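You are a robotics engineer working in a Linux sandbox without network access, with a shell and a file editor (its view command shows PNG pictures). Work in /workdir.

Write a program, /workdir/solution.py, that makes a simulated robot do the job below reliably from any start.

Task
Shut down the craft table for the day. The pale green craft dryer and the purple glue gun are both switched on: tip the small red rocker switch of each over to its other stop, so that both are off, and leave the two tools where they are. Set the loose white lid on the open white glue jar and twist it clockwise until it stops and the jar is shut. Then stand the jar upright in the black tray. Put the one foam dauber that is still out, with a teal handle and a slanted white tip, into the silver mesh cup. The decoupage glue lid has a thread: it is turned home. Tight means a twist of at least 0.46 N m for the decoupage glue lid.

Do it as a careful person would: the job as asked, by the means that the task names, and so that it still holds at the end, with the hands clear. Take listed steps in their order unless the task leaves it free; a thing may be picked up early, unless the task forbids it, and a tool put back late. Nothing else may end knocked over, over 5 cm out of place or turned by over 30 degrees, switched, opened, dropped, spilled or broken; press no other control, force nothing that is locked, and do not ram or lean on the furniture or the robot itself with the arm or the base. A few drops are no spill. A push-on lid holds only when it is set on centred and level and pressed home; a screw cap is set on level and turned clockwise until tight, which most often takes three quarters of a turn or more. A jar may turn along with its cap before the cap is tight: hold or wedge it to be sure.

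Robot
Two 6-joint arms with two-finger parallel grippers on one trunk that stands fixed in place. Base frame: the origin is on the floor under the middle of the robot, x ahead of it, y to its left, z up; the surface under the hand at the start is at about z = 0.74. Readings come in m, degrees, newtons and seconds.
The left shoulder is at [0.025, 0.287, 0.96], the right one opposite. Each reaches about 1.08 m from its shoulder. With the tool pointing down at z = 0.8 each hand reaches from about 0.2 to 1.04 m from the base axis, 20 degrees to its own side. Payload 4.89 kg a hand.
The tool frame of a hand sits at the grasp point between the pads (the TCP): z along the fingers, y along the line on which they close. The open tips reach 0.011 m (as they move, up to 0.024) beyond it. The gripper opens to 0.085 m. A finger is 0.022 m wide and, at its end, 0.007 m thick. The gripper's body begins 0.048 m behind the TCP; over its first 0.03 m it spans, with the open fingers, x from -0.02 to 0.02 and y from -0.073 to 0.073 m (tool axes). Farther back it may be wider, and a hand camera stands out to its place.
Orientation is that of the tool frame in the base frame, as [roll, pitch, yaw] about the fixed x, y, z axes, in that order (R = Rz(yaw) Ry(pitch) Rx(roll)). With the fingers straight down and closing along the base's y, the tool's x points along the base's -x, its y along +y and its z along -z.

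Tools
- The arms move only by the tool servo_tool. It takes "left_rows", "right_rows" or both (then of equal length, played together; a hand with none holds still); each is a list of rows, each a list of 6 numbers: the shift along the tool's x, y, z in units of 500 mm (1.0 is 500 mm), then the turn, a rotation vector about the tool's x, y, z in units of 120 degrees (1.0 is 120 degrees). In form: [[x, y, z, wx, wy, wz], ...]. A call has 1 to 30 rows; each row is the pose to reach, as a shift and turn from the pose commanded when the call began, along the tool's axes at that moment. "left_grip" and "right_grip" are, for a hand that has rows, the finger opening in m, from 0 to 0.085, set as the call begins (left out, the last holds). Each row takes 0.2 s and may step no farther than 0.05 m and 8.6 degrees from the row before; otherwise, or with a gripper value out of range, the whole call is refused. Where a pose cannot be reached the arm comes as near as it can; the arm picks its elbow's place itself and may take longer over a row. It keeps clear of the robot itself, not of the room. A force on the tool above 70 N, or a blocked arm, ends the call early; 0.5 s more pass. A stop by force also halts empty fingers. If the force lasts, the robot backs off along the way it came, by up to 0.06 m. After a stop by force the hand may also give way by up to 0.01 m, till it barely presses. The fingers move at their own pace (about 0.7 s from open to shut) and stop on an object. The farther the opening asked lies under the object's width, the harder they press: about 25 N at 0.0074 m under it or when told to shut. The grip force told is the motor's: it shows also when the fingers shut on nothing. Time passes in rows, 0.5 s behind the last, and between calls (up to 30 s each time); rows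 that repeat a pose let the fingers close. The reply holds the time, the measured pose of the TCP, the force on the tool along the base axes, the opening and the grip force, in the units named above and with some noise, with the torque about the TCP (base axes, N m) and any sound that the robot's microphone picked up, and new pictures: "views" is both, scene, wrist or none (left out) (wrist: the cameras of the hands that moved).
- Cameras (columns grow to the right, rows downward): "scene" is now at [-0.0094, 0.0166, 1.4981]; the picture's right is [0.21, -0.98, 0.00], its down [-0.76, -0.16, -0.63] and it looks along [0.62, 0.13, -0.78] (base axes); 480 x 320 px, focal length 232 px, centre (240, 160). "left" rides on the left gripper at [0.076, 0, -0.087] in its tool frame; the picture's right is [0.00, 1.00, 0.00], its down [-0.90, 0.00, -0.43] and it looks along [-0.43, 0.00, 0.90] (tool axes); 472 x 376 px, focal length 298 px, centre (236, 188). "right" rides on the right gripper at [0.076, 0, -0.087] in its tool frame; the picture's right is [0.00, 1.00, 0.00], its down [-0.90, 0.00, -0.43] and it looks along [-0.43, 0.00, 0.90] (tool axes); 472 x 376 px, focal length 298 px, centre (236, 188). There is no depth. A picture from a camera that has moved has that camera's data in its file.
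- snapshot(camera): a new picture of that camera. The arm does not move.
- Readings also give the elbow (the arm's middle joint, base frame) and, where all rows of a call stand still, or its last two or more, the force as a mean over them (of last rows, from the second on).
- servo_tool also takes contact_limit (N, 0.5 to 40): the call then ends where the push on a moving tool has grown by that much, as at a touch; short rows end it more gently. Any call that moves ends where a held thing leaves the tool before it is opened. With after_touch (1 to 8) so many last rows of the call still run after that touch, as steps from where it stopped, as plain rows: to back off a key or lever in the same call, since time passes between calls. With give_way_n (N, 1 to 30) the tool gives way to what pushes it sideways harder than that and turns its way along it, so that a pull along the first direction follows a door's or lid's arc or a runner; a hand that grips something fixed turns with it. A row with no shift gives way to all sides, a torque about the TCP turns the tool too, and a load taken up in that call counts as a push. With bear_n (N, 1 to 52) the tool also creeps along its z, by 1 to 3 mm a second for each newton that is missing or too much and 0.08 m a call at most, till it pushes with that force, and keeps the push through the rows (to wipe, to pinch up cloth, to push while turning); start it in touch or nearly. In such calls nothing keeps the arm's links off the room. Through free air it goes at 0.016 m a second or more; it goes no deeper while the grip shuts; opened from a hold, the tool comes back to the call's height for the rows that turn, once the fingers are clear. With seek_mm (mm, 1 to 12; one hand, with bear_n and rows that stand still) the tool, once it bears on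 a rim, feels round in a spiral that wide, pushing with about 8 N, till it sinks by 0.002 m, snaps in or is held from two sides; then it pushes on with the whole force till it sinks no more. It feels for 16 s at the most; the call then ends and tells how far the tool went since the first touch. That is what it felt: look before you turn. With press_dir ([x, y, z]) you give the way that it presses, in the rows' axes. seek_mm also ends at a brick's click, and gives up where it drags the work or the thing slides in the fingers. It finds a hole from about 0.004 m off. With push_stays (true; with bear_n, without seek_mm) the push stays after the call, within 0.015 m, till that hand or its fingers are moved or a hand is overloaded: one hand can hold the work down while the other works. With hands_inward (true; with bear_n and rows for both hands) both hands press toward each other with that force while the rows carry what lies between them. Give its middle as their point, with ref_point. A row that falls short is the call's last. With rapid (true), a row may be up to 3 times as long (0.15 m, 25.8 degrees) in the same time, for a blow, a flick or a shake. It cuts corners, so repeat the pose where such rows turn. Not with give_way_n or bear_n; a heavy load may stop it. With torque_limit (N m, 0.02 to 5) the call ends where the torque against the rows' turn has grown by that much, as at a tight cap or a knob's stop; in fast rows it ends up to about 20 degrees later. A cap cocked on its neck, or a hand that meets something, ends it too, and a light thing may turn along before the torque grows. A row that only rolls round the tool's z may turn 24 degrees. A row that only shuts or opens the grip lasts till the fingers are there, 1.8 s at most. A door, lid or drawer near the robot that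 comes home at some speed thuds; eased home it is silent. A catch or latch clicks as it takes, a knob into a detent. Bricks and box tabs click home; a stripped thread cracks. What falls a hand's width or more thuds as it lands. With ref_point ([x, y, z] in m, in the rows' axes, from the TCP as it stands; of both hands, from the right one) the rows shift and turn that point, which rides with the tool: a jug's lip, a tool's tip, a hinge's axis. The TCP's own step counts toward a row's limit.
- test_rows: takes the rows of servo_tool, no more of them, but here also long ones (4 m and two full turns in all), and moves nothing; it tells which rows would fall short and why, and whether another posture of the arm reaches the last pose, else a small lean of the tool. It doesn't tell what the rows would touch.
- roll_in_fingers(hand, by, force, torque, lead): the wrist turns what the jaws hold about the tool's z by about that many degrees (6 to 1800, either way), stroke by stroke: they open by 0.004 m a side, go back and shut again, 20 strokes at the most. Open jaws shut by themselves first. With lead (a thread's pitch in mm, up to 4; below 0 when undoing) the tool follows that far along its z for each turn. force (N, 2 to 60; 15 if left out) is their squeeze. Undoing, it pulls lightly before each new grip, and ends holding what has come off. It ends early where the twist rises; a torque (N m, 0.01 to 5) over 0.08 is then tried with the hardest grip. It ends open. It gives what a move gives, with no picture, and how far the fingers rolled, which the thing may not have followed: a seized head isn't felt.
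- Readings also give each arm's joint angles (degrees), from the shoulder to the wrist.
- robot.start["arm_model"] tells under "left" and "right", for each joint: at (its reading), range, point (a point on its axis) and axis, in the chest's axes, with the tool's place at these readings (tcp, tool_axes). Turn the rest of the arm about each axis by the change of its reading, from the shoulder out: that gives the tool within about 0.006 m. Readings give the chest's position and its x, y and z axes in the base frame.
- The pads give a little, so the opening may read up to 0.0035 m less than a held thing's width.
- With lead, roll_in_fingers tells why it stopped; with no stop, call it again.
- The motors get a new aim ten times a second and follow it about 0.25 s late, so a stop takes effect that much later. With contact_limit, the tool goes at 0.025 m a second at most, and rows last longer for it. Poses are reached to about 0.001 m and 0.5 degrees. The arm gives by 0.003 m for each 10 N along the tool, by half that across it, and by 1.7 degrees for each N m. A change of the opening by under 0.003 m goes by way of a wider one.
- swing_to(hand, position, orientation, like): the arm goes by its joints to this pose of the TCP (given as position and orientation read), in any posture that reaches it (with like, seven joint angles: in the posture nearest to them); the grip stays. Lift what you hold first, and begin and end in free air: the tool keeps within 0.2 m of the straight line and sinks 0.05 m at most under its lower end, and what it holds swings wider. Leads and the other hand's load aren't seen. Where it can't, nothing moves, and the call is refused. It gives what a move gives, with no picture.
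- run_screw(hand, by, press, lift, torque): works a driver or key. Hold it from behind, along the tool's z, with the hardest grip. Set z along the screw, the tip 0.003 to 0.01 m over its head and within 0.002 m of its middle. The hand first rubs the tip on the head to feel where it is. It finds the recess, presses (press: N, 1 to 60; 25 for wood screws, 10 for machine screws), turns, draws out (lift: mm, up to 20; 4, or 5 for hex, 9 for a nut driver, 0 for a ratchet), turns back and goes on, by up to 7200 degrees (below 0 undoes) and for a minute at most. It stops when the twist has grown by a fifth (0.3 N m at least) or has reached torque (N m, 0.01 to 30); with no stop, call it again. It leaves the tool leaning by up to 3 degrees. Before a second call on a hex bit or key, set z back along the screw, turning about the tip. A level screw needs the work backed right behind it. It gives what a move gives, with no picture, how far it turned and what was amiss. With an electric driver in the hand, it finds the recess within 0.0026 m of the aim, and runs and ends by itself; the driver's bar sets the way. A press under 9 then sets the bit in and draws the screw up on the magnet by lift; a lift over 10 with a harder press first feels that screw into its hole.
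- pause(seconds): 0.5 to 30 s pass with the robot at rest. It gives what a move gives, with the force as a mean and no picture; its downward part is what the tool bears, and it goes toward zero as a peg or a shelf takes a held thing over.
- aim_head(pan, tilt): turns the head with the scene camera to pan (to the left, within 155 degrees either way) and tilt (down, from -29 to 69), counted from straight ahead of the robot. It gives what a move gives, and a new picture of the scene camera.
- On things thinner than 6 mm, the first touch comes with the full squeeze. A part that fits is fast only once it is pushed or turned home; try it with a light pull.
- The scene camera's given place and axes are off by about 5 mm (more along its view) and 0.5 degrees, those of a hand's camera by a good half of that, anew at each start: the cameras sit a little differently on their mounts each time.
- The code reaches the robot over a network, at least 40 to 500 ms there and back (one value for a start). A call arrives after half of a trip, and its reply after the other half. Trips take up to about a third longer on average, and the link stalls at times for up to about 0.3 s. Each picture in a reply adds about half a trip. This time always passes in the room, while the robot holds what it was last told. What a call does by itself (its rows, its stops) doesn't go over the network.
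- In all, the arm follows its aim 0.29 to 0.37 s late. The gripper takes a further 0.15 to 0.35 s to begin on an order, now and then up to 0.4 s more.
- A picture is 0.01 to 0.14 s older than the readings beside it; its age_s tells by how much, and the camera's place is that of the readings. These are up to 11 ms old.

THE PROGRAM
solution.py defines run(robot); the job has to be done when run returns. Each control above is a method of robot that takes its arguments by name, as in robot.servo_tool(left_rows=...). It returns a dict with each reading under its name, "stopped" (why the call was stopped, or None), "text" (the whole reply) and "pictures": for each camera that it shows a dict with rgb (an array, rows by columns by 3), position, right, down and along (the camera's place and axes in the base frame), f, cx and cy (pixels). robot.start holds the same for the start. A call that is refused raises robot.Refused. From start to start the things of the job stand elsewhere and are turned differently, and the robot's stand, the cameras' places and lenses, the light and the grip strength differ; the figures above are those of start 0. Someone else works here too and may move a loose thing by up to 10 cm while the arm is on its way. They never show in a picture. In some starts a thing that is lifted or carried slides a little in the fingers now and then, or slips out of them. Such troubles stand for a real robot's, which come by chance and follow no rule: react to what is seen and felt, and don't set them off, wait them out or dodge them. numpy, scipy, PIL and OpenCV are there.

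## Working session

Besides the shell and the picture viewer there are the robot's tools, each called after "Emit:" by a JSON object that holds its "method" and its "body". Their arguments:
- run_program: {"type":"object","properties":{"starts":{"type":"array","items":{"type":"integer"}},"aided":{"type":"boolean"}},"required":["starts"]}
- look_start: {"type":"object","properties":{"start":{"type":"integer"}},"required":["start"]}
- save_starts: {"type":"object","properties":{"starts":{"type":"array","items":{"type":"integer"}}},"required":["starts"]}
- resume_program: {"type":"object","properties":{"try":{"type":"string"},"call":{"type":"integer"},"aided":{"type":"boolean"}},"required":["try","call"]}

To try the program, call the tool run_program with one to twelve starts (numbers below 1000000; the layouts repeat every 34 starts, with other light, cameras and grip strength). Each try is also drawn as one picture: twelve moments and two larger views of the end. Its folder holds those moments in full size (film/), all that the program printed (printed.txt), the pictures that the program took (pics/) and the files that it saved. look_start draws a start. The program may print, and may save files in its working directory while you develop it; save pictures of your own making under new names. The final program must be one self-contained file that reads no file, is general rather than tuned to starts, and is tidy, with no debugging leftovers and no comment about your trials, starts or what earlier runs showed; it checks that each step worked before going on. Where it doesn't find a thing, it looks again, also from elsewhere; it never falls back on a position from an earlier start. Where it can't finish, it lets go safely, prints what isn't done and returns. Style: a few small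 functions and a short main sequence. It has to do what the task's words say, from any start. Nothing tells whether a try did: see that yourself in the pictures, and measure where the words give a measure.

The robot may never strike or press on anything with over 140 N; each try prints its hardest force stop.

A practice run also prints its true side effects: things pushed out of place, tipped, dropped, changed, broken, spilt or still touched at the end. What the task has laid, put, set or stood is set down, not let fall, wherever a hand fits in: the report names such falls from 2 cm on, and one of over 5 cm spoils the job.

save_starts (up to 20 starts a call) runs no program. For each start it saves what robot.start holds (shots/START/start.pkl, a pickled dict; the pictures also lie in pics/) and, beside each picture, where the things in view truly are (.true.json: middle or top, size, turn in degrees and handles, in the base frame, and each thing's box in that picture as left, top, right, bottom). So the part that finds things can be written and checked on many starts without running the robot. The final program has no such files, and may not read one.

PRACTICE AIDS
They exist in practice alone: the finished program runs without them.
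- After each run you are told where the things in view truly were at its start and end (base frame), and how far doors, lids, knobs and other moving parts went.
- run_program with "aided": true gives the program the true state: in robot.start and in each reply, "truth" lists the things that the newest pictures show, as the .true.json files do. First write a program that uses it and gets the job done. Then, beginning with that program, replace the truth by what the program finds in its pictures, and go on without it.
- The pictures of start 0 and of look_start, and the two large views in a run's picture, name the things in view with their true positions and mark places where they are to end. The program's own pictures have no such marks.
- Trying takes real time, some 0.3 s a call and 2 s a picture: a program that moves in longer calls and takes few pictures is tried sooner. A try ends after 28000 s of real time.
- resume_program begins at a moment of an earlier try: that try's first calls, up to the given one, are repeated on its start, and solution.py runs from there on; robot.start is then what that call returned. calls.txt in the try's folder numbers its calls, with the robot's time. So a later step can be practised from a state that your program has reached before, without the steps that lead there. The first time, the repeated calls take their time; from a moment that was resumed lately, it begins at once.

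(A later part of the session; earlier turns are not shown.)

Emit:
{"method": "run_program", "body": {"starts": [24,25,26,27,28,29,30,31,32,33]}}

```text
start 24: the program ran to its end; ended at 479 s after 207 calls; force stops 0; side effects: none; picture: runs/023_start24/film.png
truly, at the start (base frame, m): craft dryer switch middle [0.896, -0.176, 0.801], turned to 10.0 degrees (shut -10.0, open 10.0); glue gun switch middle [0.969, 0.045, 0.753], turned to 10.0 degrees (shut -10.0, open 10.0); decoupage glue jar middle [0.486, -0.174, 0.788], turned -74.0 degrees; black drip tray top [0.273, -0.006, 0.743], turned 177.0 degrees; chisel foam dauber middle [0.626, -0.16, 0.76], turned 79.0 degrees; mesh pen cup middle [0.818, 0.289, 0.792], turned -90.0 degrees; house-shaped wooden box middle [0.643, 0.261, 0.758], turned -130.0 degrees; red house plaque middle [0.639, 0.257, 0.749], turned -130.0 degrees; black candle holder middle [0.738, 0.27, 0.799], turned -90.0 degrees; decoupage glue lid middle [0.61, 0.03, 0.747], turned -90.0 degrees; red h letter middle [0.71, 0.065, 0.743], turned -86.0 degrees; round foam dauber head middle [0.802, 0.278, 0.804]; masking tape roll middle [0.42, 0.2, 0.746], turned -90.0 degrees; red o letter middle [0.714, 0.005, 0.743], turned -95.0 degrees; chisel foam dauber head middle [0.625, -0.164, 0.803]; plywood gift tag middle [0.881, -0.605, 0.952], turned -88.0 degrees
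truly, at the end (base frame, m): glue gun switch middle [0.968, 0.045, 0.753], turned to -10.0 degrees (shut -10.0, open 10.0); decoupage glue jar middle [0.28, -0.006, 0.792], turned -77.0 degrees; chisel foam dauber middle [0.835, 0.272, 0.764], turned 45.0 degrees; mesh pen cup middle [0.821, 0.287, 0.792], turned -91.0 degrees; masking tape roll middle [0.42, 0.2, 0.746], turned -90.0 degrees
truly, parts that move: craft dryer switch turns from -10 (shut) to 10 (open) degrees: 10 at the start, -10 to 10 on the way, -10 at the end; glue gun switch turns from -10 (shut) to 10 (open) degrees: 10 at the start, -10 to 10 on the way, -10 at the end; glue gun trigger turns from 0 (shut) to 16 (open) degrees: -0 at the start, -0 to -0 on the way, -0 at the end; glue stick in the gun slides from 0 (shut) to 48 (open) mm: 0 at the start, 0 to 0 on the way, 0 at the end
Setback: it slipped out of the fingers
All done.

start 25: the program ran to its end; ended at 516 s after 229 calls; force stops 0; side effects: none; picture: runs/023_start25/film.png
truly, at the start (base frame, m): craft dryer switch middle [0.896, -0.226, 0.801], turned to 10.0 degrees (shut -10.0, open 10.0); glue gun switch middle [0.969, -0.005, 0.753], turned to 10.0 degrees (shut -10.0, open 10.0); decoupage glue jar middle [0.546, -0.2, 0.788], turned -132.0 degrees; black drip tray top [0.341, -0.1, 0.743], turned 65.0 degrees; chisel foam dauber middle [0.499, -0.075, 0.76], turned -148.0 degrees; mesh pen cup middle [1.038, 0.237, 0.792], turned -174.0 degrees; chisel foam dauber head middle [0.502, -0.073, 0.803]; house-shaped wooden box middle [0.643, 0.211, 0.758], turned -130.0 degrees; red house plaque middle [0.639, 0.207, 0.749], turned -130.0 degrees; masking tape roll middle [0.42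, 0.15, 0.746], turned -90.0 degrees; black candle holder middle [0.738, 0.22, 0.799], turned -90.0 degrees; decoupage glue lid middle [0.61, -0.02, 0.747], turned -90.0 degrees; red h letter middle [0.71, 0.015, 0.743], turned -86.0 degrees; red o letter middle [0.714, -0.045, 0.743], turned -95.0 degrees; white o letter middle [0.714, -0.301, 0.743], turned -94.0 degrees
truly, at the end (base frame, m): glue gun switch middle [0.969, -0.005, 0.753], turned to -10.0 degrees (shut -10.0, open 10.0); decoupage glue jar middle [0.342, -0.105, 0.792], turned -132.0 degrees; black drip tray top [0.341, -0.1, 0.743], turned 65.0 degrees; chisel foam dauber middle [1.045, 0.224, 0.764], turned 127.0 degrees; mesh pen cup middle [1.042, 0.245, 0.792], turned -169.0 degrees; decoupage glue lid middle [0.342, -0.105, 0.836], turned -80.0 degrees; masking tape roll middle [0.42, 0.15, 0.746], turned -90.0 degrees
truly, parts that move: craft dryer switch turns from -10 (shut) to 10 (open) degrees: 10 at the start, -10 to 10 on the way, -10 at the end; glue gun switch turns from -10 (shut) to 10 (open) degrees: 10 at the start, -10 to 10 on the way, -10 at the end; glue gun trigger turns from 0 (shut) to 16 (open) degrees: -0 at the start, -0 to -0 on the way, -0 at the end; glue stick in the gun slides from 0 (shut) to 48 (open) mm: 0 at the start, 0 to 0 on the way, 0 at the end
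Setback: the dauber does not go into the cup
All done.

start 26: the program ran to its end; ended at 451 s after 188 calls; force stops 0; side effects: none; picture: runs/023_start26/film.png
truly, at the start (base frame, m): craft dryer switch middle [0.896, -0.226, 0.801], turned to 10.0 degrees (shut -10.0, open 10.0); decoupage glue jar middle [0.471, -0.168, 0.788], turned -152.0 degrees; black drip tray top [0.277, -0.09, 0.743], turned -163.0 degrees; chisel foam dauber middle [0.56, -0.203, 0.76], turned -64.0 degrees; mesh pen cup middle [0.818, 0.239, 0.792], turned -90.0 degrees; black candle holder middle [0.738, 0.22, 0.799], turned -90.0 degrees; chisel foam dauber head middle [0.559, -0.2, 0.803]; round foam dauber head middle [0.802, 0.228, 0.804]; house-shaped wooden box middle [0.643, 0.211, 0.758], turned -130.0 degrees; red house plaque middle [0.639, 0.207, 0.749], turned -130.0 degrees; short foam dauber head middle [0.817, 0.258, 0.793]; short foam dauber middle [0.817, 0.258, 0.758], turned -90.0 degrees; white o letter middle [0.714, -0.301, 0.743], turned -94.0 degrees; white h letter middle [0.71, -0.241, 0.743], turned -87.0 degrees; long gingham paper middle [0.739, 0.418, 0.745]; paste tub lid middle [0.907, 0.2, 0.779], turned 60.0 degrees
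truly, at the end (base frame, m): glue gun switch middle [0.969, -0.005, 0.753], turned to -10.0 degrees (shut -10.0, open 10.0); decoupage glue jar middle [0.28, -0.087, 0.792], turned -152.0 degrees; chisel foam dauber middle [0.844, 0.238, 0.764], turned -86.0 degrees; mesh pen cup middle [0.824, 0.239, 0.792], turned -85.0 degrees; decoupage glue lid middle [0.28, -0.087, 0.836], turned -80.0 degrees; masking tape roll middle [0.42, 0.15, 0.746], turned -90.0 degrees
truly, parts that move: craft dryer switch turns from -10 (shut) to 10 (open) degrees: 10 at the start, -10 to 10 on the way, -10 at the end; glue gun switch turns from -10 (shut) to 10 (open) degrees: 10 at the start, -10 to 10 on the way, -10 at the end; glue stick in the gun slides from 0 (shut) to 48 (open) mm: 0 at the start, 0 to 0 on the way, 0 at the end; glue gun trigger turns from 0 (shut) to 16 (open) degrees: -0 at the start, -0 to -0 on the way, -0 at the end
All done.

start 27: the program ran to its end; ended at 385 s after 175 calls; force stops 0; side effects: none; picture: runs/023_start27/film.png
truly, at the start (base frame, m): craft dryer switch middle [0.946, -0.226, 0.801], turned to 10.0 degrees (shut -10.0, open 10.0); decoupage glue jar middle [0.516, 0.014, 0.788], turned -97.0 degrees; black drip tray top [0.367, -0.101, 0.743], turned 122.0 degrees; chisel foam dauber middle [0.566, -0.297, 0.76], turned 69.0 degrees; mesh pen cup middle [0.868, 0.239, 0.792], turned -90.0 degrees; chisel foam dauber head middle [0.564, -0.3, 0.803]; masking tape roll middle [0.47, 0.15, 0.746], turned -90.0 degrees; house-shaped wooden box middle [0.693, 0.211, 0.758], turned -130.0 degrees; red house plaque middle [0.689, 0.207, 0.749], turned -130.0 degrees; black candle holder middle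 [0.788, 0.22, 0.799], turned -90.0 degrees; decoupage glue lid middle [0.66, -0.02, 0.747], turned -90.0 degrees; round foam dauber head middle [0.852, 0.228, 0.804]; red h letter middle [0.76, 0.015, 0.743], turned -86.0 degrees; white o letter middle [0.764, -0.301, 0.743], turned -94.0 degrees
truly, at the end (base frame, m): decoupage glue jar middle [0.369, -0.096, 0.792], turned -102.0 degrees; black drip tray top [0.367, -0.101, 0.743], turned 122.0 degrees; chisel foam dauber middle [0.886, 0.22, 0.764], turned 32.0 degrees; mesh pen cup middle [0.872, 0.236, 0.792], turned -90.0 degrees; decoupage glue lid middle [0.369, -0.096, 0.836], turned -86.0 degrees
truly, parts that move: craft dryer switch turns from -10 (shut) to 10 (open) degrees: 10 at the start, -10 to 10 on the way, -10 at the end; glue gun switch turns from -10 (shut) to 10 (open) degrees: 10 at the start, -10 to 10 on the way, -10 at the end; glue stick in the gun slides from 0 (shut) to 48 (open) mm: 0 at the start, 0 to 0 on the way, 0 at the end; glue gun trigger turns from 0 (shut) to 16 (open) degrees: -0 at the start, -0 to -0 on the way, -0 at the end
All done.

start 28: the program ran to its end; ended at 499 s after 224 calls; force stops 0; side effects: none; picture: runs/023_start28/film.png
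truly, at the start (base frame, m): craft dryer switch middle [0.946, -0.226, 0.801], turned to 10.0 degrees (shut -10.0, open 10.0); glue gun switch middle [1.019, -0.005, 0.753], turned to 10.0 degrees (shut -10.0, open 10.0); decoupage glue jar middle [0.521, -0.113, 0.788], turned 89.0 degrees; black drip tray top [0.339, -0.153, 0.743], turned -150.0 degrees; chisel foam dauber middle [0.548, -0.191, 0.76], turned 138.0 degrees; mesh pen cup middle [0.868, 0.239, 0.792], turned -90.0 degrees; chisel foam dauber head middle [0.55, -0.194, 0.803]; house-shaped wooden box middle [0.693, 0.211, 0.758], turned -130.0 degrees; red house plaque middle [0.689, 0.207, 0.749], turned -130.0 degrees; black candle holder middle [0.787, 0.22, 0.799], turned -90.0 degrees; masking tape roll middle [0.47, 0.15, 0.746], turned -90.0 degrees; black drip tray middle [0.338, -0.152, 0.748], turned -150.0 degrees; round foam dauber head middle [0.852, 0.228, 0.804]; decoupage glue lid middle [0.66, -0.02, 0.747], turned -90.0 degrees; short foam dauber head middle [0.867, 0.258, 0.793]
truly, at the end (base frame, m): glue gun switch middle [1.019, -0.005, 0.753], turned to -10.0 degrees (shut -10.0, open 10.0); decoupage glue jar middle [0.341, -0.159, 0.792], turned 78.0 degrees; chisel foam dauber middle [0.887, 0.228, 0.764], turned 109.0 degrees; mesh pen cup middle [0.871, 0.238, 0.792], turned -89.0 degrees; decoupage glue lid middle [0.341, -0.159, 0.836], turned -90.0 degrees; black drip tray middle [0.338, -0.152, 0.748], turned -150.0 degrees
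truly, parts that move: craft dryer switch turns from -10 (shut) to 10 (open) degrees: 10 at the start, -10 to 10 on the way, -10 at the end; glue gun switch turns from -10 (shut) to 10 (open) degrees: 10 at the start, -10 to 10 on the way, -10 at the end; glue stick in the gun slides from 0 (shut) to 48 (open) mm: 0 at the start, 0 to 0 on the way, 0 at the end; glue gun trigger turns from 0 (shut) to 16 (open) degrees: -0 at the start, -0 to -0 on the way, -0 at the end
Setback: it slipped out of the fingers
All done.

start 29: the program ran to its end; ended at 422 s after 171 calls; force stops 0; side effects: none; picture: runs/023_start29/film.png
truly, at the start (base frame, m): craft dryer switch middle [0.896, -0.176, 0.801], turned to 10.0 degrees (shut -10.0, open 10.0); decoupage glue jar middle [0.485, -0.127, 0.788], turned 102.0 degrees; black drip tray top [0.289, 0.135, 0.743], turned -20.0 degrees; chisel foam dauber middle [0.574, -0.138, 0.76], turned -117.0 degrees; mesh pen cup middle [0.818, 0.289, 0.792], turned -90.0 degrees; chisel foam dauber head middle [0.576, -0.135, 0.803]; black candle holder middle [0.738, 0.27, 0.799], turned -90.0 degrees; house-shaped wooden box middle [0.643, 0.261, 0.758], turned -130.0 degrees; red house plaque middle [0.639, 0.257, 0.749], turned -130.0 degrees; round foam dauber head middle [0.802, 0.278, 0.804]; short foam dauber head middle [0.817, 0.308, 0.793]; masking tape roll middle [0.42, 0.2, 0.746], turned -90.0 degrees; short foam dauber middle [0.817, 0.308, 0.758], turned -90.0 degrees
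truly, at the end (base frame, m): glue gun switch middle [0.969, 0.045, 0.753], turned to -10.0 degrees (shut -10.0, open 10.0); decoupage glue jar middle [0.29, 0.131, 0.792], turned 102.0 degrees; chisel foam dauber middle [0.84, 0.284, 0.764], turned -152.0 degrees; mesh pen cup middle [0.819, 0.288, 0.792], turned -92.0 degrees; decoupage glue lid middle [0.29, 0.131, 0.836], turned -81.0 degrees; masking tape roll middle [0.42, 0.2, 0.746], turned -90.0 degrees
truly, parts that move: craft dryer switch turns from -10 (shut) to 10 (open) degrees: 10 at the start, -10 to 10 on the way, -10 at the end; glue gun switch turns from -10 (shut) to 10 (open) degrees: 10 at the start, -10 to 10 on the way, -10 at the end; glue stick in the gun slides from 0 (shut) to 48 (open) mm: 0 at the start, 0 to 0 on the way, 0 at the end; glue gun trigger turns from 0 (shut) to 16 (open) degrees: -0 at the start, -0 to -0 on the way, -0 at the end
All done.

start 30: the program ran to its end; ended at 394 s after 183 calls; force stops 0; side effects: none; picture: runs/023_start30/film.png
truly, at the start (base frame, m): craft dryer switch middle [0.946, -0.226, 0.801], turned to 10.0 degrees (shut -10.0, open 10.0); glue gun switch middle [1.019, -0.005, 0.753], turned to 10.0 degrees (shut -10.0, open 10.0); decoupage glue jar middle [0.529, -0.253, 0.788], turned 174.0 degrees; black drip tray top [0.399, -0.023, 0.743], turned -120.0 degrees; chisel foam dauber middle [0.673, -0.221, 0.76], turned -169.0 degrees; mesh pen cup middle [0.868, 0.239, 0.792], turned -90.0 degrees; masking tape roll middle [0.47, 0.15, 0.746], turned -90.0 degrees; house-shaped wooden box middle [0.693, 0.211, 0.758], turned -130.0 degrees; red house plaque middle [0.689, 0.207, 0.749], turned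 -130.0 degrees; chisel foam dauber head middle [0.676, -0.221, 0.803]; black candle holder middle [0.788, 0.22, 0.799], turned -90.0 degrees; decoupage glue lid middle [0.66, -0.02, 0.747], turned -90.0 degrees; black drip tray middle [0.398, -0.022, 0.748], turned -120.0 degrees; round foam dauber head middle [0.852, 0.228, 0.804]
truly, at the end (base frame, m): glue gun switch middle [1.019, -0.005, 0.753], turned to -10.0 degrees (shut -10.0, open 10.0); decoupage glue jar middle [0.396, -0.024, 0.792], turned 174.0 degrees; chisel foam dauber middle [0.891, 0.23, 0.764], turned 162.0 degrees; mesh pen cup middle [0.872, 0.238, 0.792], turned -89.0 degrees
truly, parts that move: craft dryer switch turns from -10 (shut) to 10 (open) degrees: 10 at the start, -10 to 10 on the way, -10 at the end; glue gun switch turns from -10 (shut) to 10 (open) degrees: 10 at the start, -10 to 10 on the way, -10 at the end; glue stick in the gun slides from 0 (shut) to 48 (open) mm: 0 at the start, 0 to 0 on the way, 0 at the end; glue gun trigger turns from 0 (shut) to 16 (open) degrees: -0 at the start, -0 to -0 on the way, -0 at the end
All done.

start 31: the program ran to its end; ended at 452 s after 182 calls; force stops 0; side effects: none; picture: runs/023_start31/film.png
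truly, at the start (base frame, m): craft dryer switch middle [0.896, -0.076, 0.801], turned to 10.0 degrees (shut -10.0, open 10.0); glue gun switch middle [0.969, 0.145, 0.753], turned to 10.0 degrees (shut -10.0, open 10.0); decoupage glue jar middle [0.519, 0.07, 0.788], turned 47.0 degrees; black drip tray top [0.291, 0.02, 0.743], turned 139.0 degrees; chisel foam dauber middle [0.576, -0.001, 0.76], turned 88.0 degrees; mesh pen cup middle [0.818, 0.389, 0.792], turned -90.0 degrees; chisel foam dauber head middle [0.576, -0.005, 0.803]; white h letter middle [0.71, -0.091, 0.743], turned -87.0 degrees; white o letter middle [0.714, -0.151, 0.743], turned -94.0 degrees; green o letter middle [0.71, -0.023, 0.743], turned -84.0 degrees; green h letter middle [0.714, 0.037, 0.743], turned -92.0 degrees; black candle holder middle [0.738, 0.37, 0.799], turned -90.0 degrees; house-shaped wooden box middle [0.643, 0.361, 0.758], turned -130.0 degrees; red house plaque middle [0.639, 0.357, 0.749], turned -130.0 degrees; decoupage glue lid middle [0.61, 0.13, 0.747], turned -90.0 degrees; round foam dauber head middle [0.802, 0.378, 0.804]
truly, at the end (base frame, m): glue gun switch middle [0.969, 0.145, 0.753], turned to -10.0 degrees (shut -10.0, open 10.0); decoupage glue jar middle [0.296, 0.02, 0.792], turned 48.0 degrees; chisel foam dauber middle [0.838, 0.375, 0.764], turned 56.0 degrees; mesh pen cup middle [0.822, 0.388, 0.792], turned -88.0 degrees; masking tape roll middle [0.42, 0.3, 0.746], turned -90.0 degrees; house-shaped wooden box middle [0.643, 0.361, 0.758], turned -130.0 degrees; red house plaque middle [0.639, 0.357, 0.749], turned -130.0 degrees
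truly, parts that move: craft dryer switch turns from -10 (shut) to 10 (open) degrees: 10 at the start, -10 to 10 on the way, -10 at the end; glue gun switch turns from -10 (shut) to 10 (open) degrees: 10 at the start, -10 to 10 on the way, -10 at the end; glue stick in the gun slides from 0 (shut) to 48 (open) mm: 0 at the start, 0 to 0 on the way, 0 at the end; glue gun trigger turns from 0 (shut) to 16 (open) degrees: -0 at the start, -0 to -0 on the way, -0 at the end; top left craft chest drawer slides from 0 (shut) to 343 (open) mm: 0 at the start, 0 to 0 on the way, 0 at the end
All done.

start 32: the program ran to its end; ended at 375 s after 173 calls; force stops 0; side effects: none; picture: runs/023_start32/film.png
truly, at the start (base frame, m): craft dryer switch middle [0.896, -0.276, 0.801], turned to 10.0 degrees (shut -10.0, open 10.0); glue gun switch middle [0.969, -0.055, 0.753], turned to 10.0 degrees (shut -10.0, open 10.0); decoupage glue jar middle [0.468, -0.121, 0.788], turned 9.0 degrees; black drip tray top [0.279, 0.021, 0.743], turned 10.0 degrees; chisel foam dauber middle [0.552, -0.16, 0.76], turned -117.0 degrees; mesh pen cup middle [0.818, 0.189, 0.792], turned -90.0 degrees; black candle holder middle [0.737, 0.17, 0.799], turned -90.0 degrees; house-shaped wooden box middle [0.643, 0.161, 0.758], turned -130.0 degrees; red house plaque middle [0.639, 0.157, 0.749], turned -130.0 degrees; round foam dauber head middle [0.802, 0.178, 0.804]; short foam dauber head middle [0.817, 0.208, 0.793]; chisel foam dauber head middle [0.554, -0.157, 0.803]; masking tape roll middle [0.42, 0.1, 0.746], turned -90.0 degrees; round foam dauber middle [0.802, 0.178, 0.759], turned -90.0 degrees; short foam dauber middle [0.817, 0.208, 0.758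], turned -90.0 degrees; decoupage glue lid middle [0.61, -0.07, 0.747], turned -90.0 degrees
truly, at the end (base frame, m): craft dryer switch middle [0.896, -0.276, 0.801], turned to -10.0 degrees (shut -10.0, open 10.0); decoupage glue jar middle [0.28, 0.02, 0.792], turned 9.0 degrees; chisel foam dauber middle [0.842, 0.182, 0.764], turned -150.0 degrees; mesh pen cup middle [0.821, 0.187, 0.792], turned -90.0 degrees
truly, parts that move: craft dryer switch turns from -10 (shut) to 10 (open) degrees: 10 at the start, -10 to 10 on the way, -10 at the end; glue gun switch turns from -10 (shut) to 10 (open) degrees: 10 at the start, -10 to 10 on the way, -10 at the end; glue stick in the gun slides from 0 (shut) to 48 (open) mm: 0 at the start, 0 to 0 on the way, 0 at the end; glue gun trigger turns from 0 (shut) to 16 (open) degrees: -0 at the start, -0 to -0 on the way, -0 at the end
All done.

start 33: the program ran to its end; ended at 389 s after 179 calls; force stops 0; side effects: none; picture: runs/023_start33/film.png
truly, at the start (base frame, m): craft dryer switch middle [0.896, -0.176, 0.801], turned to 10.0 degrees (shut -10.0, open 10.0); decoupage glue jar middle [0.499, -0.047, 0.788], turned 113.0 degrees; black drip tray top [0.34, -0.04, 0.743], turned 95.0 degrees; chisel foam dauber middle [0.57, -0.259, 0.76], turned 103.0 degrees; mesh pen cup middle [0.818, 0.289, 0.792], turned -90.0 degrees; chisel foam dauber head middle [0.571, -0.263, 0.803]; white o letter middle [0.714, -0.251, 0.743], turned -94.0 degrees; white h letter middle [0.71, -0.191, 0.743], turned -87.0 degrees; green o letter middle [0.71, -0.123, 0.743], turned -84.0 degrees; house-shaped wooden box middle [0.643, 0.261, 0.758], turned -130.0 degrees; red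 house plaque middle [0.639, 0.257, 0.749], turned -130.0 degrees; masking tape roll middle [0.42, 0.2, 0.746], turned -90.0 degrees; decoupage glue lid middle [0.61, 0.03, 0.747], turned -90.0 degrees; black candle holder middle [0.738, 0.27, 0.799], turned -90.0 degrees; green h letter middle [0.714, -0.063, 0.743], turned -92.0 degrees
truly, at the end (base frame, m): craft dryer switch middle [0.896, -0.176, 0.801], turned to -10.0 degrees (shut -10.0, open 10.0); glue gun switch middle [0.969, 0.045, 0.753], turned to -10.0 degrees (shut -10.0, open 10.0); decoupage glue jar middle [0.34, -0.042, 0.792], turned 101.0 degrees; chisel foam dauber middle [0.84, 0.274, 0.764], turned 76.0 degrees; mesh pen cup middle [0.823, 0.287, 0.792], turned -88.0 degrees; masking tape roll middle [0.42, 0.2, 0.746], turned -90.0 degrees
truly, parts that move: craft dryer switch turns from -10 (shut) to 10 (open) degrees: 10 at the start, -10 to 10 on the way, -10 at the end; glue gun trigger turns from 0 (shut) to 16 (open) degrees: -0 at the start, -0 to -0 on the way, -0 at the end; glue gun switch turns from -10 (shut) to 10 (open) degrees: 10 at the start, -10 to 10 on the way, -10 at the end; glue stick in the gun slides from 0 (shut) to 48 (open) mm: 0 at the start, 0 to 0 on the way, 0 at the end
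All done.
```

```bash
cd /workdir; cmp solution.py final.py && echo same; wc -l solution.py; ls runs | tail -15; ls runs/023_start24; cat runs/023_start24/printed.txt; cat runs/023_start28/printed.txt; cat runs/023_start25/printed.txt
```

```text
same
1054 solution.py
022_start57
022_start68
022_start69
022_start73
022_start80
023_start24
023_start25
023_start26
023_start27
023_start28
023_start29
023_start30
023_start31
023_start32
023_start33
calls.txt
film
film.png
pics
printed.txt
solution.py
Setback: it slipped out of the fingers
All done.
Setback: it slipped out of the fingers
All done.
Setback: the dauber does not go into the cup
All done.
```

```bash
cd /workdir; cat solution.py | sed -n 1,420p
```

```text
"""Shuts down the craft table: both tools off, the jar shut and in the tray, the dauber in the cup."""
from collections import namedtuple

import cv2
import numpy as np
from scipy import ndimage
from scipy.spatial.distance import cdist
from scipy.spatial.transform import Rotation

# Lengths are in metres; a "height" counts from the table top.
TABLE = 0.74
LID_RADIUS, LID_TOP_RADIUS, LID_HEIGHT = 0.0252, 0.0241, 0.015
JAR_RADIUS, MOUTH_RADIUS, JAR_HEIGHT, CAPPED_HEIGHT = 0.028, 0.0208, 0.096, 0.101
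CUP_RADIUS, CUP_HEIGHT = 0.0455, 0.103
DAUBER_RADIUS, DAUBER_HEIGHT = 0.0155, 0.098
TRAY_SIZE, TRAY_HEIGHT = (0.153, 0.099), 0.016
ROCKER_SIZE, ROCKER_SLOPE = (0.024, 0.015), 0.176

UP = np.array([0.0, 0.0, 1.0])
TURNS = np.exp(2j * np.pi * np.arange(32) / 32)


class Setback(Exception):
    """A step did not work out and has to be taken again."""


# ---------------------------------------------------------------- geometry

def grid(*axes):
    return np.stack(np.meshgrid(*axes, indexing="ij"), -1).reshape(-1, len(axes))


def ramp(value, zero, one):
    return np.clip((value - zero) / (one - zero), 0, 1)


def above(place, height):
    return np.array([place[0], place[1], TABLE + height])


def heading(degrees):
    return np.array([np.cos(np.radians(degrees)), np.sin(np.radians(degrees)), 0.0])


def bearing(vector):
    return np.degrees(np.arctan2(vector[1], vector[0]))


def apart(a, b):
    return np.linalg.norm((a - b)[..., :2], axis=-1)


def level(xy):
    """Complex numbers as level vectors."""
    return np.stack([xy.real, xy.imag, np.zeros(xy.shape)], -1)


def tool(yaw=0.0, lean=0.0, roll=0.0):
    """Tool axes with the fingers leaning from straight down towards yaw, rolled about their length."""
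    return Rotation.from_euler("ZYZ", [yaw, 180 - lean, roll], degrees=True).as_matrix()


def climb(score, start, span, steps=13, rounds=4):
    """The best of ever finer grids of trials around a start, and its score."""
    best, span = np.array(start, float), np.array(span, float)
    for _ in range(rounds):
        trials = best + grid(*[np.linspace(-s, s, steps) if s else [0] for s in span])
        values = score(trials)
        best, span = trials[np.argmax(values)], span * 3 / (steps - 1)
    return best, values.max()


# ---------------------------------------------------------------- seeing

# How far a pixel has each colour, from its red, green and blue as shares of the white table's.
COLOURS = dict(
    mesh=lambda r, g, b: ramp(abs(r / b - 1), 0.2, 0.12) * ramp(g, 0.22, 0.3) * ramp(g, 0.88, 0.75),
    cream=lambda r, g, b: ramp(g / b, 1.02, 1.05) * ramp(r / g, 0.97, 1.0) * ramp(r / b, 1.4, 1.25) * ramp(g, 0.3, 0.4),
    warm=lambda r, g, b: ramp(r / b, 1.02, 1.05) * ramp(r / b, 1.25, 1.15) * ramp(g, 0.4, 0.5),
    blue=lambda r, g, b: ramp(b / r, 1.15, 1.35),
    teal=lambda r, g, b: ramp(b / r, 1.15, 1.35) * ramp(b / g, 1.0, 1.08) * ramp(g / r, 1.1, 1.2) * ramp(g, 0.58, 0.48),
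    green=lambda r, g, b: ramp(g / r, 1.1, 1.3) * ramp(b / g, 1.05, 1.0),
    mint=lambda r, g, b: ramp(2 * g / (r + b), 1.02, 1.04) * ramp(g, 0.55, 0.7),
    purple=lambda r, g, b: ramp(b / g, 1.15, 1.3) * ramp(r / g, 1.05, 1.15) * ramp(b / r, 0.95, 1.05),
    orange=lambda r, g, b: ramp(r / g, 1.3, 1.5) * ramp(g / b, 1.4, 1.7),
    red=lambda r, g, b: ramp(r / g, 1.6, 2.2) * ramp(g / b, 1.6, 1.35),
    rocker=lambda r, g, b: ramp(r, 0.25, 0.7) * ramp(r / g, 1.0, 1.3),
    lamp=lambda r, g, b: ramp(np.maximum(r - b, g - r), 0.05, 0.15) * ramp(g, 0.35, 0.6))


class View:
    """A hand camera's picture, balanced on the white table."""

    def __init__(self, picture):
        self.eye = np.array(picture["position"])
        self.axes = np.array([picture[key] for key in ("right", "down", "along")])
        self.focal, self.centre = picture["f"], np.array([picture["cx"], picture["cy"]]) - 0.5
        rgb = np.asarray(picture["rgb"], np.float32)
        light = rgb.sum(2)
        rgb = rgb / np.median(rgb[light >= np.percentile(light, 65)], axis=0)
        grey = rgb.mean(2)
        self.channels = r, g, b = cv2.split(cv2.GaussianBlur(rgb, (0, 0), 0.8) + 0.03)
        across, down = (np.indices(grey.shape)[::-1].T - self.centre).T / self.focal
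        clear = np.float32((down < 0.12) | (abs(across) < 0.3) & (down < 0.55))
        self.maps = dict(grey=grey, soft=cv2.GaussianBlur(grey, (0, 0), 1.2), clear=clear,
                         bare=cv2.erode(clear * (g > 0.65) * (abs(r / b - 1) < 0.15), np.ones((5, 5))),
                         black=ramp(grey, 0.42, 0.3) * ramp(r / g, 1.12, 1.05))

    def sample(self, name, points):
        """A map's or colour's values where a two-dimensional array of points appears; zero outside the picture."""
        image = self.maps[name] if name in self.maps else COLOURS[name](*self.channels)
        local = (points - self.eye) @ self.axes.T
        pixel = np.float32(self.centre + self.focal * local[..., :2] / np.maximum(local[..., 2:], 1e-3))
        return cv2.remap(image, pixel[..., 0], pixel[..., 1], cv2.INTER_LINEAR)


class Plan:
    """A view redrawn from straight above, true for whatever is at one height."""
    STEP = 0.002

    def __init__(self, view, places, height):
        self.view, self.points = view, places + height * UP

    def get(self, name, shift=0.0):
        return self.view.sample(name, self.points + shift)

    def mean(self, image, outer, inner=0.0):
        reach = np.arange(-round(outer / self.STEP), round(outer / self.STEP) + 1) * self.STEP
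        distance = np.hypot(reach, reach[:, None])
        kernel = np.float32((distance <= outer) & (distance >= inner))
        return cv2.filter2D(image, -1, kernel / kernel.sum())

    def share(self, name, outer, inner=0.0):
        return self.mean(self.get(name), outer, inner)

    def beside(self, image, offset):
        shift = np.float32([[1, 0, offset.imag / self.STEP], [0, 1, offset.real / self.STEP]])
        return cv2.warpAffine(image, shift, image.shape[::-1], flags=cv2.INTER_LINEAR | cv2.WARP_INVERSE_MAP)

    def disc(self, radius):
        """How much of a circle is lighter inside than outside, or has a faint but crisp edge."""
        grey, total = self.get("soft"), 0
        for turn in TURNS:
            core, inner, outer = (self.beside(grey, (radius + e) * turn) for e in (-0.006, -0.002, 0.002))
            crisp = ramp(abs(inner - outer) - abs(core - inner), 0.002, 0.015)
            total += np.maximum(ramp(inner - outer, 0.01, 0.06), crisp)
        return total / len(TURNS)

    def rim(self, radius):
        """How much of a circle has an edge along it."""
        dx, dy = (self.get("grey", d) - self.get("grey", -d) for d in 0.0007 * np.eye(3)[:2])
        xx, yy, xy = (ndimage.gaussian_filter(a, 0.5) for a in (dx * dx, dy * dy, dx * dy))
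        cos, sin = np.array([xx - yy, 2 * xy]) / (xx + yy + 0.0004)
        along = (self.beside(np.float32(cos * (t * t).real + sin * (t * t).imag), radius * t) for t in TURNS)
        return sum(ramp(edge, 0.1, 0.7) for edge in along) / len(TURNS)


def like_lid(plan):
    grey = plan.get("soft")
    blotches = plan.mean(abs(grey - plan.mean(grey, 0.006)), 0.02)
    bulge = plan.mean(grey, 0.01) - plan.mean(grey, 0.021, 0.017)
    flat = ramp(blotches, 0.02, 0.008) * ramp(bulge, 0.045, 0.015)
    return plan.disc(LID_TOP_RADIUS) ** 3 * flat * ramp(plan.mean(grey, 0.02), 0.7, 0.85)


def like_upturned_lid(plan):
    floor, wall = plan.share("grey", 0.01), plan.share("grey", 0.022, 0.018)
    return plan.rim(LID_RADIUS - 0.001) ** 2 * ramp(floor - wall, 0.03, 0.1) * ramp(wall, 0.4, 0.55)


def like_lying_jar(plan):
    return plan.share("warm", 0.028) * ramp(plan.share("green", 0.03), 0.01, 0.06)


def like_lying_dauber(plan):
    return plan.share("teal", 0.014) * ramp(plan.share("warm", 0.045, 0.02), 0.02, 0.08)


def like_open_jar(plan):
    hollow = plan.share("grey", 0.026, 0.022) - plan.share("grey", 0.02, 0.016)
    return plan.rim(MOUTH_RADIUS) ** 2 * ramp(plan.share("cream", 0.019), 0.2, 0.6) * ramp(hollow, -0.08, 0.0)


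def like_cup(plan):
    return plan.rim(CUP_RADIUS) ** 2 * ramp(plan.share("mesh", 0.042), 0.2, 0.45)


def like_dauber(plan):
    towards = (plan.view.eye - plan.points) * [1, 1, 0]
    front = plan.get("teal", 0.012 * towards / np.linalg.norm(towards + 1e-9, axis=2, keepdims=True))
    return plan.mean(front, 0.014) * ramp(plan.share("blue", 0.045, 0.03), 0.25, 0.08)


def like_tip(plan):
    grey = plan.get("soft")
    return plan.disc(0.015) ** 3 * ramp(plan.mean(abs(grey - plan.mean(grey, 0.004)), 0.011), 0.04, 0.015)


def like_tray(plan):
    filled = ramp(plan.share("black", 0.045), 0.6, 0.9)
    return plan.share("black", 0.08) * filled * ramp(plan.share("bare", 0.12, 0.095), 0.15, 0.35)


def like_dryer(plan):
    return plan.share("red", 0.009) * ramp(plan.share("mint", 0.035, 0.015), 0.05, 0.25)


def like_gun(plan):
    on_base = ramp(plan.share("black", 0.025, 0.012), 0.05, 0.2)
    return plan.share("red", 0.009) * on_base * ramp(plan.share("purple", 0.058), 0.005, 0.03)


# name: (how it looks, at what height, least likeness)
LOOKS = {
    "dryer": (like_dryer, 0.063, 0.2),
    "gun": (like_gun, 0.014, 0.12),
    "lid": (like_lid, LID_HEIGHT, 0.58),
    "open jar": (like_open_jar, JAR_HEIGHT, 0.42),
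    "capped jar": (like_lid, CAPPED_HEIGHT, 0.55),
    "tray": (like_tray, TRAY_HEIGHT / 2, 0.3),
    "cup": (like_cup, CUP_HEIGHT, 0.35),
    "blue tub": (lambda plan: plan.share("blue", 0.032), 0.04, 0.4),
    "dauber": (like_dauber, 0.026, 0.12),
    "upturned lid": (like_upturned_lid, LID_HEIGHT, 0.55),
    "lying jar": (like_lying_jar, JAR_RADIUS, 0.5),
    "lying dauber": (like_lying_dauber, DAUBER_RADIUS, 0.7),
}
# name: the things at whose places it is not looked for
MISTAKEN = {"cup": ["open jar"], "dauber": ["cup", "blue tub"], "upturned lid": ["open jar", "cup"],
            "lying jar": ["open jar", "capped jar"], "lying dauber": ["cup", "blue tub"]}
# The bands (colour, from, to) of a lying thing, counted from where it is held towards its foot.
LYING = {"lying jar": [("warm", -0.05, -0.022), ("green", -0.019, -0.01), ("warm", -0.007, 0.043)],
         "lying dauber": [("teal", -0.016, 0.016), ("warm", -0.05, -0.02)]}


def likeness(views, like, height, middle, reach):
    """Places on the table within reach of a middle, and how much the views agree that the thing is there."""
    span = np.arange(-reach - 0.06, reach + 0.06, Plan.STEP)
    places = above(middle, 0) + level(span[:, None] + 1j * span)
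    total = count = 0
    for view in views:
        plan = Plan(view, places, height)
        seen = ramp(plan.share("clear", 0.02), 0.7, 1) * ramp(apart(places, view.eye), 0.55, 0.4)
        total, count = total + seen * ndimage.maximum_filter(like(plan).clip(0), 3) ** 1.5, count + seen
    return places, (total / (count + 0.3)) ** (1 / 1.5) * (apart(places, middle) < reach)


def peak(places, score, least):
    """The middle of the highest peak of a score, or None if it is too low."""
    if score.max() < least:
        return None
    top = places[np.unravel_index(score.argmax(), score.shape)]
    weight = np.maximum(score - 0.8 * score.max(), 0) * (apart(places, top) < 0.04)
    return np.tensordot(weight, places, 2) / weight.sum()


def fit_outline(view, name, middle, outline, outward, slack, yaw=0.0, turn=0.0):
    """Shifts and turns an outline (complex numbers) until a map falls most steeply across it."""
    def contrast(trials):
        spin = np.exp(1j * np.radians(trials[:, 2:]))
        inner, outer = (view.sample(name, middle + level(trials[:, :2] @ [[1], [1j]] + spin * (outline + e * outward)))
                        for e in (-1, 1))
        return np.tanh((inner - outer) / 0.2).mean(1)
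    (x, y, yaw), _ = climb(contrast, [0, 0, yaw], [slack, slack, turn], 25)
    return middle + [x, y, 0], yaw


def fit_circle(view, middle, radius=LID_TOP_RADIUS, light=True):
    return fit_outline(view, "grey", middle, radius * TURNS, (0.0006 if light else -0.0006) * TURNS, 0.008)[0]


def rectangle(size):
    """Points along a rectangle's sides, and the outward direction at each."""
    outward = np.repeat([1, 1j, -1, -1j], 10)
    square = outward * (1 + 1j * np.tile(np.linspace(-0.75, 0.75, 10), 4))
    return (square.real * size[0] + 1j * square.imag * size[1]) / 2, outward


def fit_tray(view, middle):
    outline, outward = rectangle(TRAY_SIZE)
    return fit_outline(view, "black", middle, outline, 0.006 * outward, 0.03, 90, 90)


def fit_rocker(view, middle, yaw, top):
    """The middle of a rocker whose face lies a little higher and rises towards yaw."""
    along, across = grid(*[np.linspace(-1, 1, 19) * (side / 2 + 0.0025) for side in ROCKER_SIZE]).T
    face = level((along + 1j * across) * np.exp(1j * np.radians(yaw))) + np.outer(top + ROCKER_SLOPE * along, UP)
    inside = np.where((abs(along) < ROCKER_SIZE[0] / 2) & (abs(across) < ROCKER_SIZE[1] / 2), 1, -1)

    def match(shifts):
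        return (view.sample("rocker", middle + shifts[:, None] + face) - 0.5) @ inside
    return middle + climb(match, np.zeros(3), [0.012, 0.012, 0])[0]


def fit_lying(views, bands, middle, radius):
    """Where a lying thing is to be held and the bearing of its foot, from the side that it shows to each view."""
    def share(view, trials, colour, start, end):
        along, side = grid(np.linspace(start, end, 8), np.linspace(-0.9, 0.9, 5)).T[..., None]
        axis = level(np.exp(1j * np.radians(trials[:, 2:])))
        across = np.cross(axis, view.eye - middle)
        across *= radius / np.linalg.norm(across, axis=2, keepdims=True)
        surface = along * axis + side * across + np.sqrt(1 - side ** 2) * np.cross(across, axis)
        return view.sample(colour, middle + level(trials[:, :2] @ [[1], [1j]]) + surface).mean(1)

    def match(trials):
        return np.prod([sum(share(view, trials, *band) for view in views) for band in bands], axis=0)
    (x, y, yaw), _ = climb(match, [0, 0, 0], [0.03, 0.03, 180], 21, 3)
    return middle + [x, y, 0], yaw


def mount_error(views, position, axes):
    """How far a camera sits from its stated place, judged by where its own open fingertips appear."""
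    view = views[-1]
    view.maps["fingers"] = np.sqrt(cv2.GaussianBlur(np.max([v.maps["grey"] for v in views], 0).clip(0, 1), (0, 0), 0.8))
    edge = np.vstack([grid([0.0083], np.linspace(0.0445, 0.0485, 8), [0.0105]),
                      grid(np.linspace(-0.007, 0.003, 8), [0.0425], [0.0105])])
    outward = np.repeat([[0.75, 0, 0.66], [0, -1, 0]], 8, axis=0)
    edge, outward = (np.vstack([a, a * [1, -1, 1]]) for a in (edge, outward))

    def contrast(shifts, reach):
        outer, inner = (view.sample("fingers", position + (edge + e * outward - shifts[:, None]) @ axes.T)
                        for e in (reach, -reach))
        return (outer - inner).mean(1)
    rough, _ = climb(lambda shifts: contrast(shifts, 0.0012), np.zeros(3), [0.014] * 3, 23, 1)
    return climb(lambda shifts: contrast(shifts, 0.0006), rough, [0.003] * 3)[0]


# ---------------------------------------------------------------- moving

# Joint angles of the usual posture, and of the one with the wrist turned over for a hold from the side.
UPRIGHT = np.array([0.0, 10, 0, 85, 90, 90, 0])
FLIPPED = np.array([0.0, 10, 0, 130, 40, -90, 0])
OPEN = 0.085
Hold = namedtuple("Hold", "opening width squeeze")
BY_LID, BY_JAR = Hold(0.07, 2 * LID_RADIUS, 0.0), Hold(0.08, 2 * JAR_RADIUS, 0.0)
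BY_HANDLE, BY_FOAM = Hold(0.055, 2 * DAUBER_RADIUS, 0.0), Hold(0.06, 0.014, 0.012)


def hand_points(opening):
    """Points throughout the fingers, knuckles, camera and wrist, in tool axes."""
    tip, gap = np.interp(opening, [0, 0.05, OPEN], [0.024, 0.021, 0.011]), opening / 2
    knuckle = np.interp(opening, [0, OPEN], [0.062, 0.075])
    boxes = [(-0.011, 0.011, gap, gap + 0.007, tip - 0.006, tip),
             (-0.011, 0.011, gap, gap + 0.013, tip - 0.04, tip - 0.006),
             (-0.014, 0.014, gap, gap + 0.033, tip - 0.055, tip - 0.046),
             (-0.007, 0.007, gap, knuckle, -0.09, -0.062),
             (-0.02, 0.02, 0.005, 0.042, -0.09, -0.048),
             (0.065, 0.1, 0.013, 0.013, -0.117, -0.08),
             (-0.055, -0.03, 0.018, 0.018, -0.125, -0.08)]
    half = np.vstack([grid(*[np.linspace(a, b, int((b - a) / 0.012) + 2) for a, b in np.reshape(box, (3, 2))])
                      for box in boxes])
    wrist = 0.04 * level(TURNS[::3]) - np.arange(0.09, 0.2, 0.015)[:, None, None] * UP
    return np.unique(np.vstack([half, half * [1, -1, 1], *wrist]), axis=0)


class Arm:
    """One arm with its gripper and camera."""

    def __init__(self, robot, side):
        self.robot, self.side, self.sign = robot, side, 1 if side == "left" else -1
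        self.model = {key: np.array(value) for key, value in robot.start["arm_model"][side].items()}
        self.chest = np.array(robot.start["chest position"])
        self.home = np.array([0.36, self.sign * 0.42, 1.1])
        self.mount = None
        self.load = None
        self.note(robot.start, np.zeros(3))

    def note(self, reply, aim):
        """Takes in a reply. The aim, from which the next rows count, is eased towards the measured place."""
        self.reply = reply
        self.position = self.read("position")
        self.aim = aim + (self.position - aim) * ramp(np.linalg.norm(self.position - aim), 0.0005, 0.003)
        self.axes = Rotation.from_euler("xyz", self.read("orientation"), degrees=True).as_matrix()
        self.width = float(self.read("gripper_width"))
        return reply["stopped"]

    def read(self, name):
        return np.array(self.reply[f"{self.side}_{name}"])

    def kinematics(self, joints):
        """The tool's place and axes, and a point on and the direction of every joint's axis."""
        turn, shift, points, hinges = np.eye(3), self.chest, [], []
        for axis, point, angle in zip(self.model["axis"], self.model["point"], np.radians(joints - self.model["at"])):
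            points.append(turn @ point + shift)
            hinges.append(turn @ axis)
            turn = turn @ cv2.Rodrigues(axis * angle)[0]
            shift = points[-1] - turn @ point
        return turn @ self.model["tcp"] + shift, turn @ self.model["tool_axes"].T, np.array(points), np.array(hinges)

    def joints_for(self, position, axes, joints=UPRIGHT):
        """Joint angles for a pose, in the posture of the given ones and clear of the stops; None if out of reach."""
        low, high = self.model["range"].T
        spare = np.minimum(10, (high - low) / 2)
        for _ in range(30):
            at, facing, points, hinges = self.kinematics(joints)
            error = np.r_[position - at, 0.3 * Rotation.from_matrix(axes @ facing.T).as_rotvec()]
            if np.linalg.norm(error) < 0.0005:
                return joints
            jacobian = np.vstack([np.cross(hinges, at - points).T, 0.3 * hinges.T])
            step = np.degrees(jacobian.T @ np.linalg.solve(jacobian @ jacobian.T + 1e-4 * np.eye(6), error))
            joints = np.clip(joints + step * min(1, 25 / abs(step).max()), low + spare, high - spare)
        return None

    def reaches(self, position, axes):
        return self.joints_for(position, axes) is not None

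    def servo(self, rows, grip=None, **options):
        if grip is not None:
            options[self.side + "_grip"] = grip
        aim = self.aim + self.axes @ rows[-1][:3] * 0.5
        return self.note(self.robot.servo_tool(**{self.side + "_rows": np.array(rows).tolist()}, **options), aim)

    def move(self, position, axes=None, touch=None, **options):
        """Goes straight to a pose. With a touch force it stops at a touch, and returns whether it did."""
        axes = self.axes if axes is None else axes
        if touch:
            options["contact_limit"] = touch
        for _ in range(4):
            shift = self.axes.T @ (position - self.aim)
            turn = Rotation.from_matrix(self.axes.T @ axes).as_rotvec(degrees=True)
```

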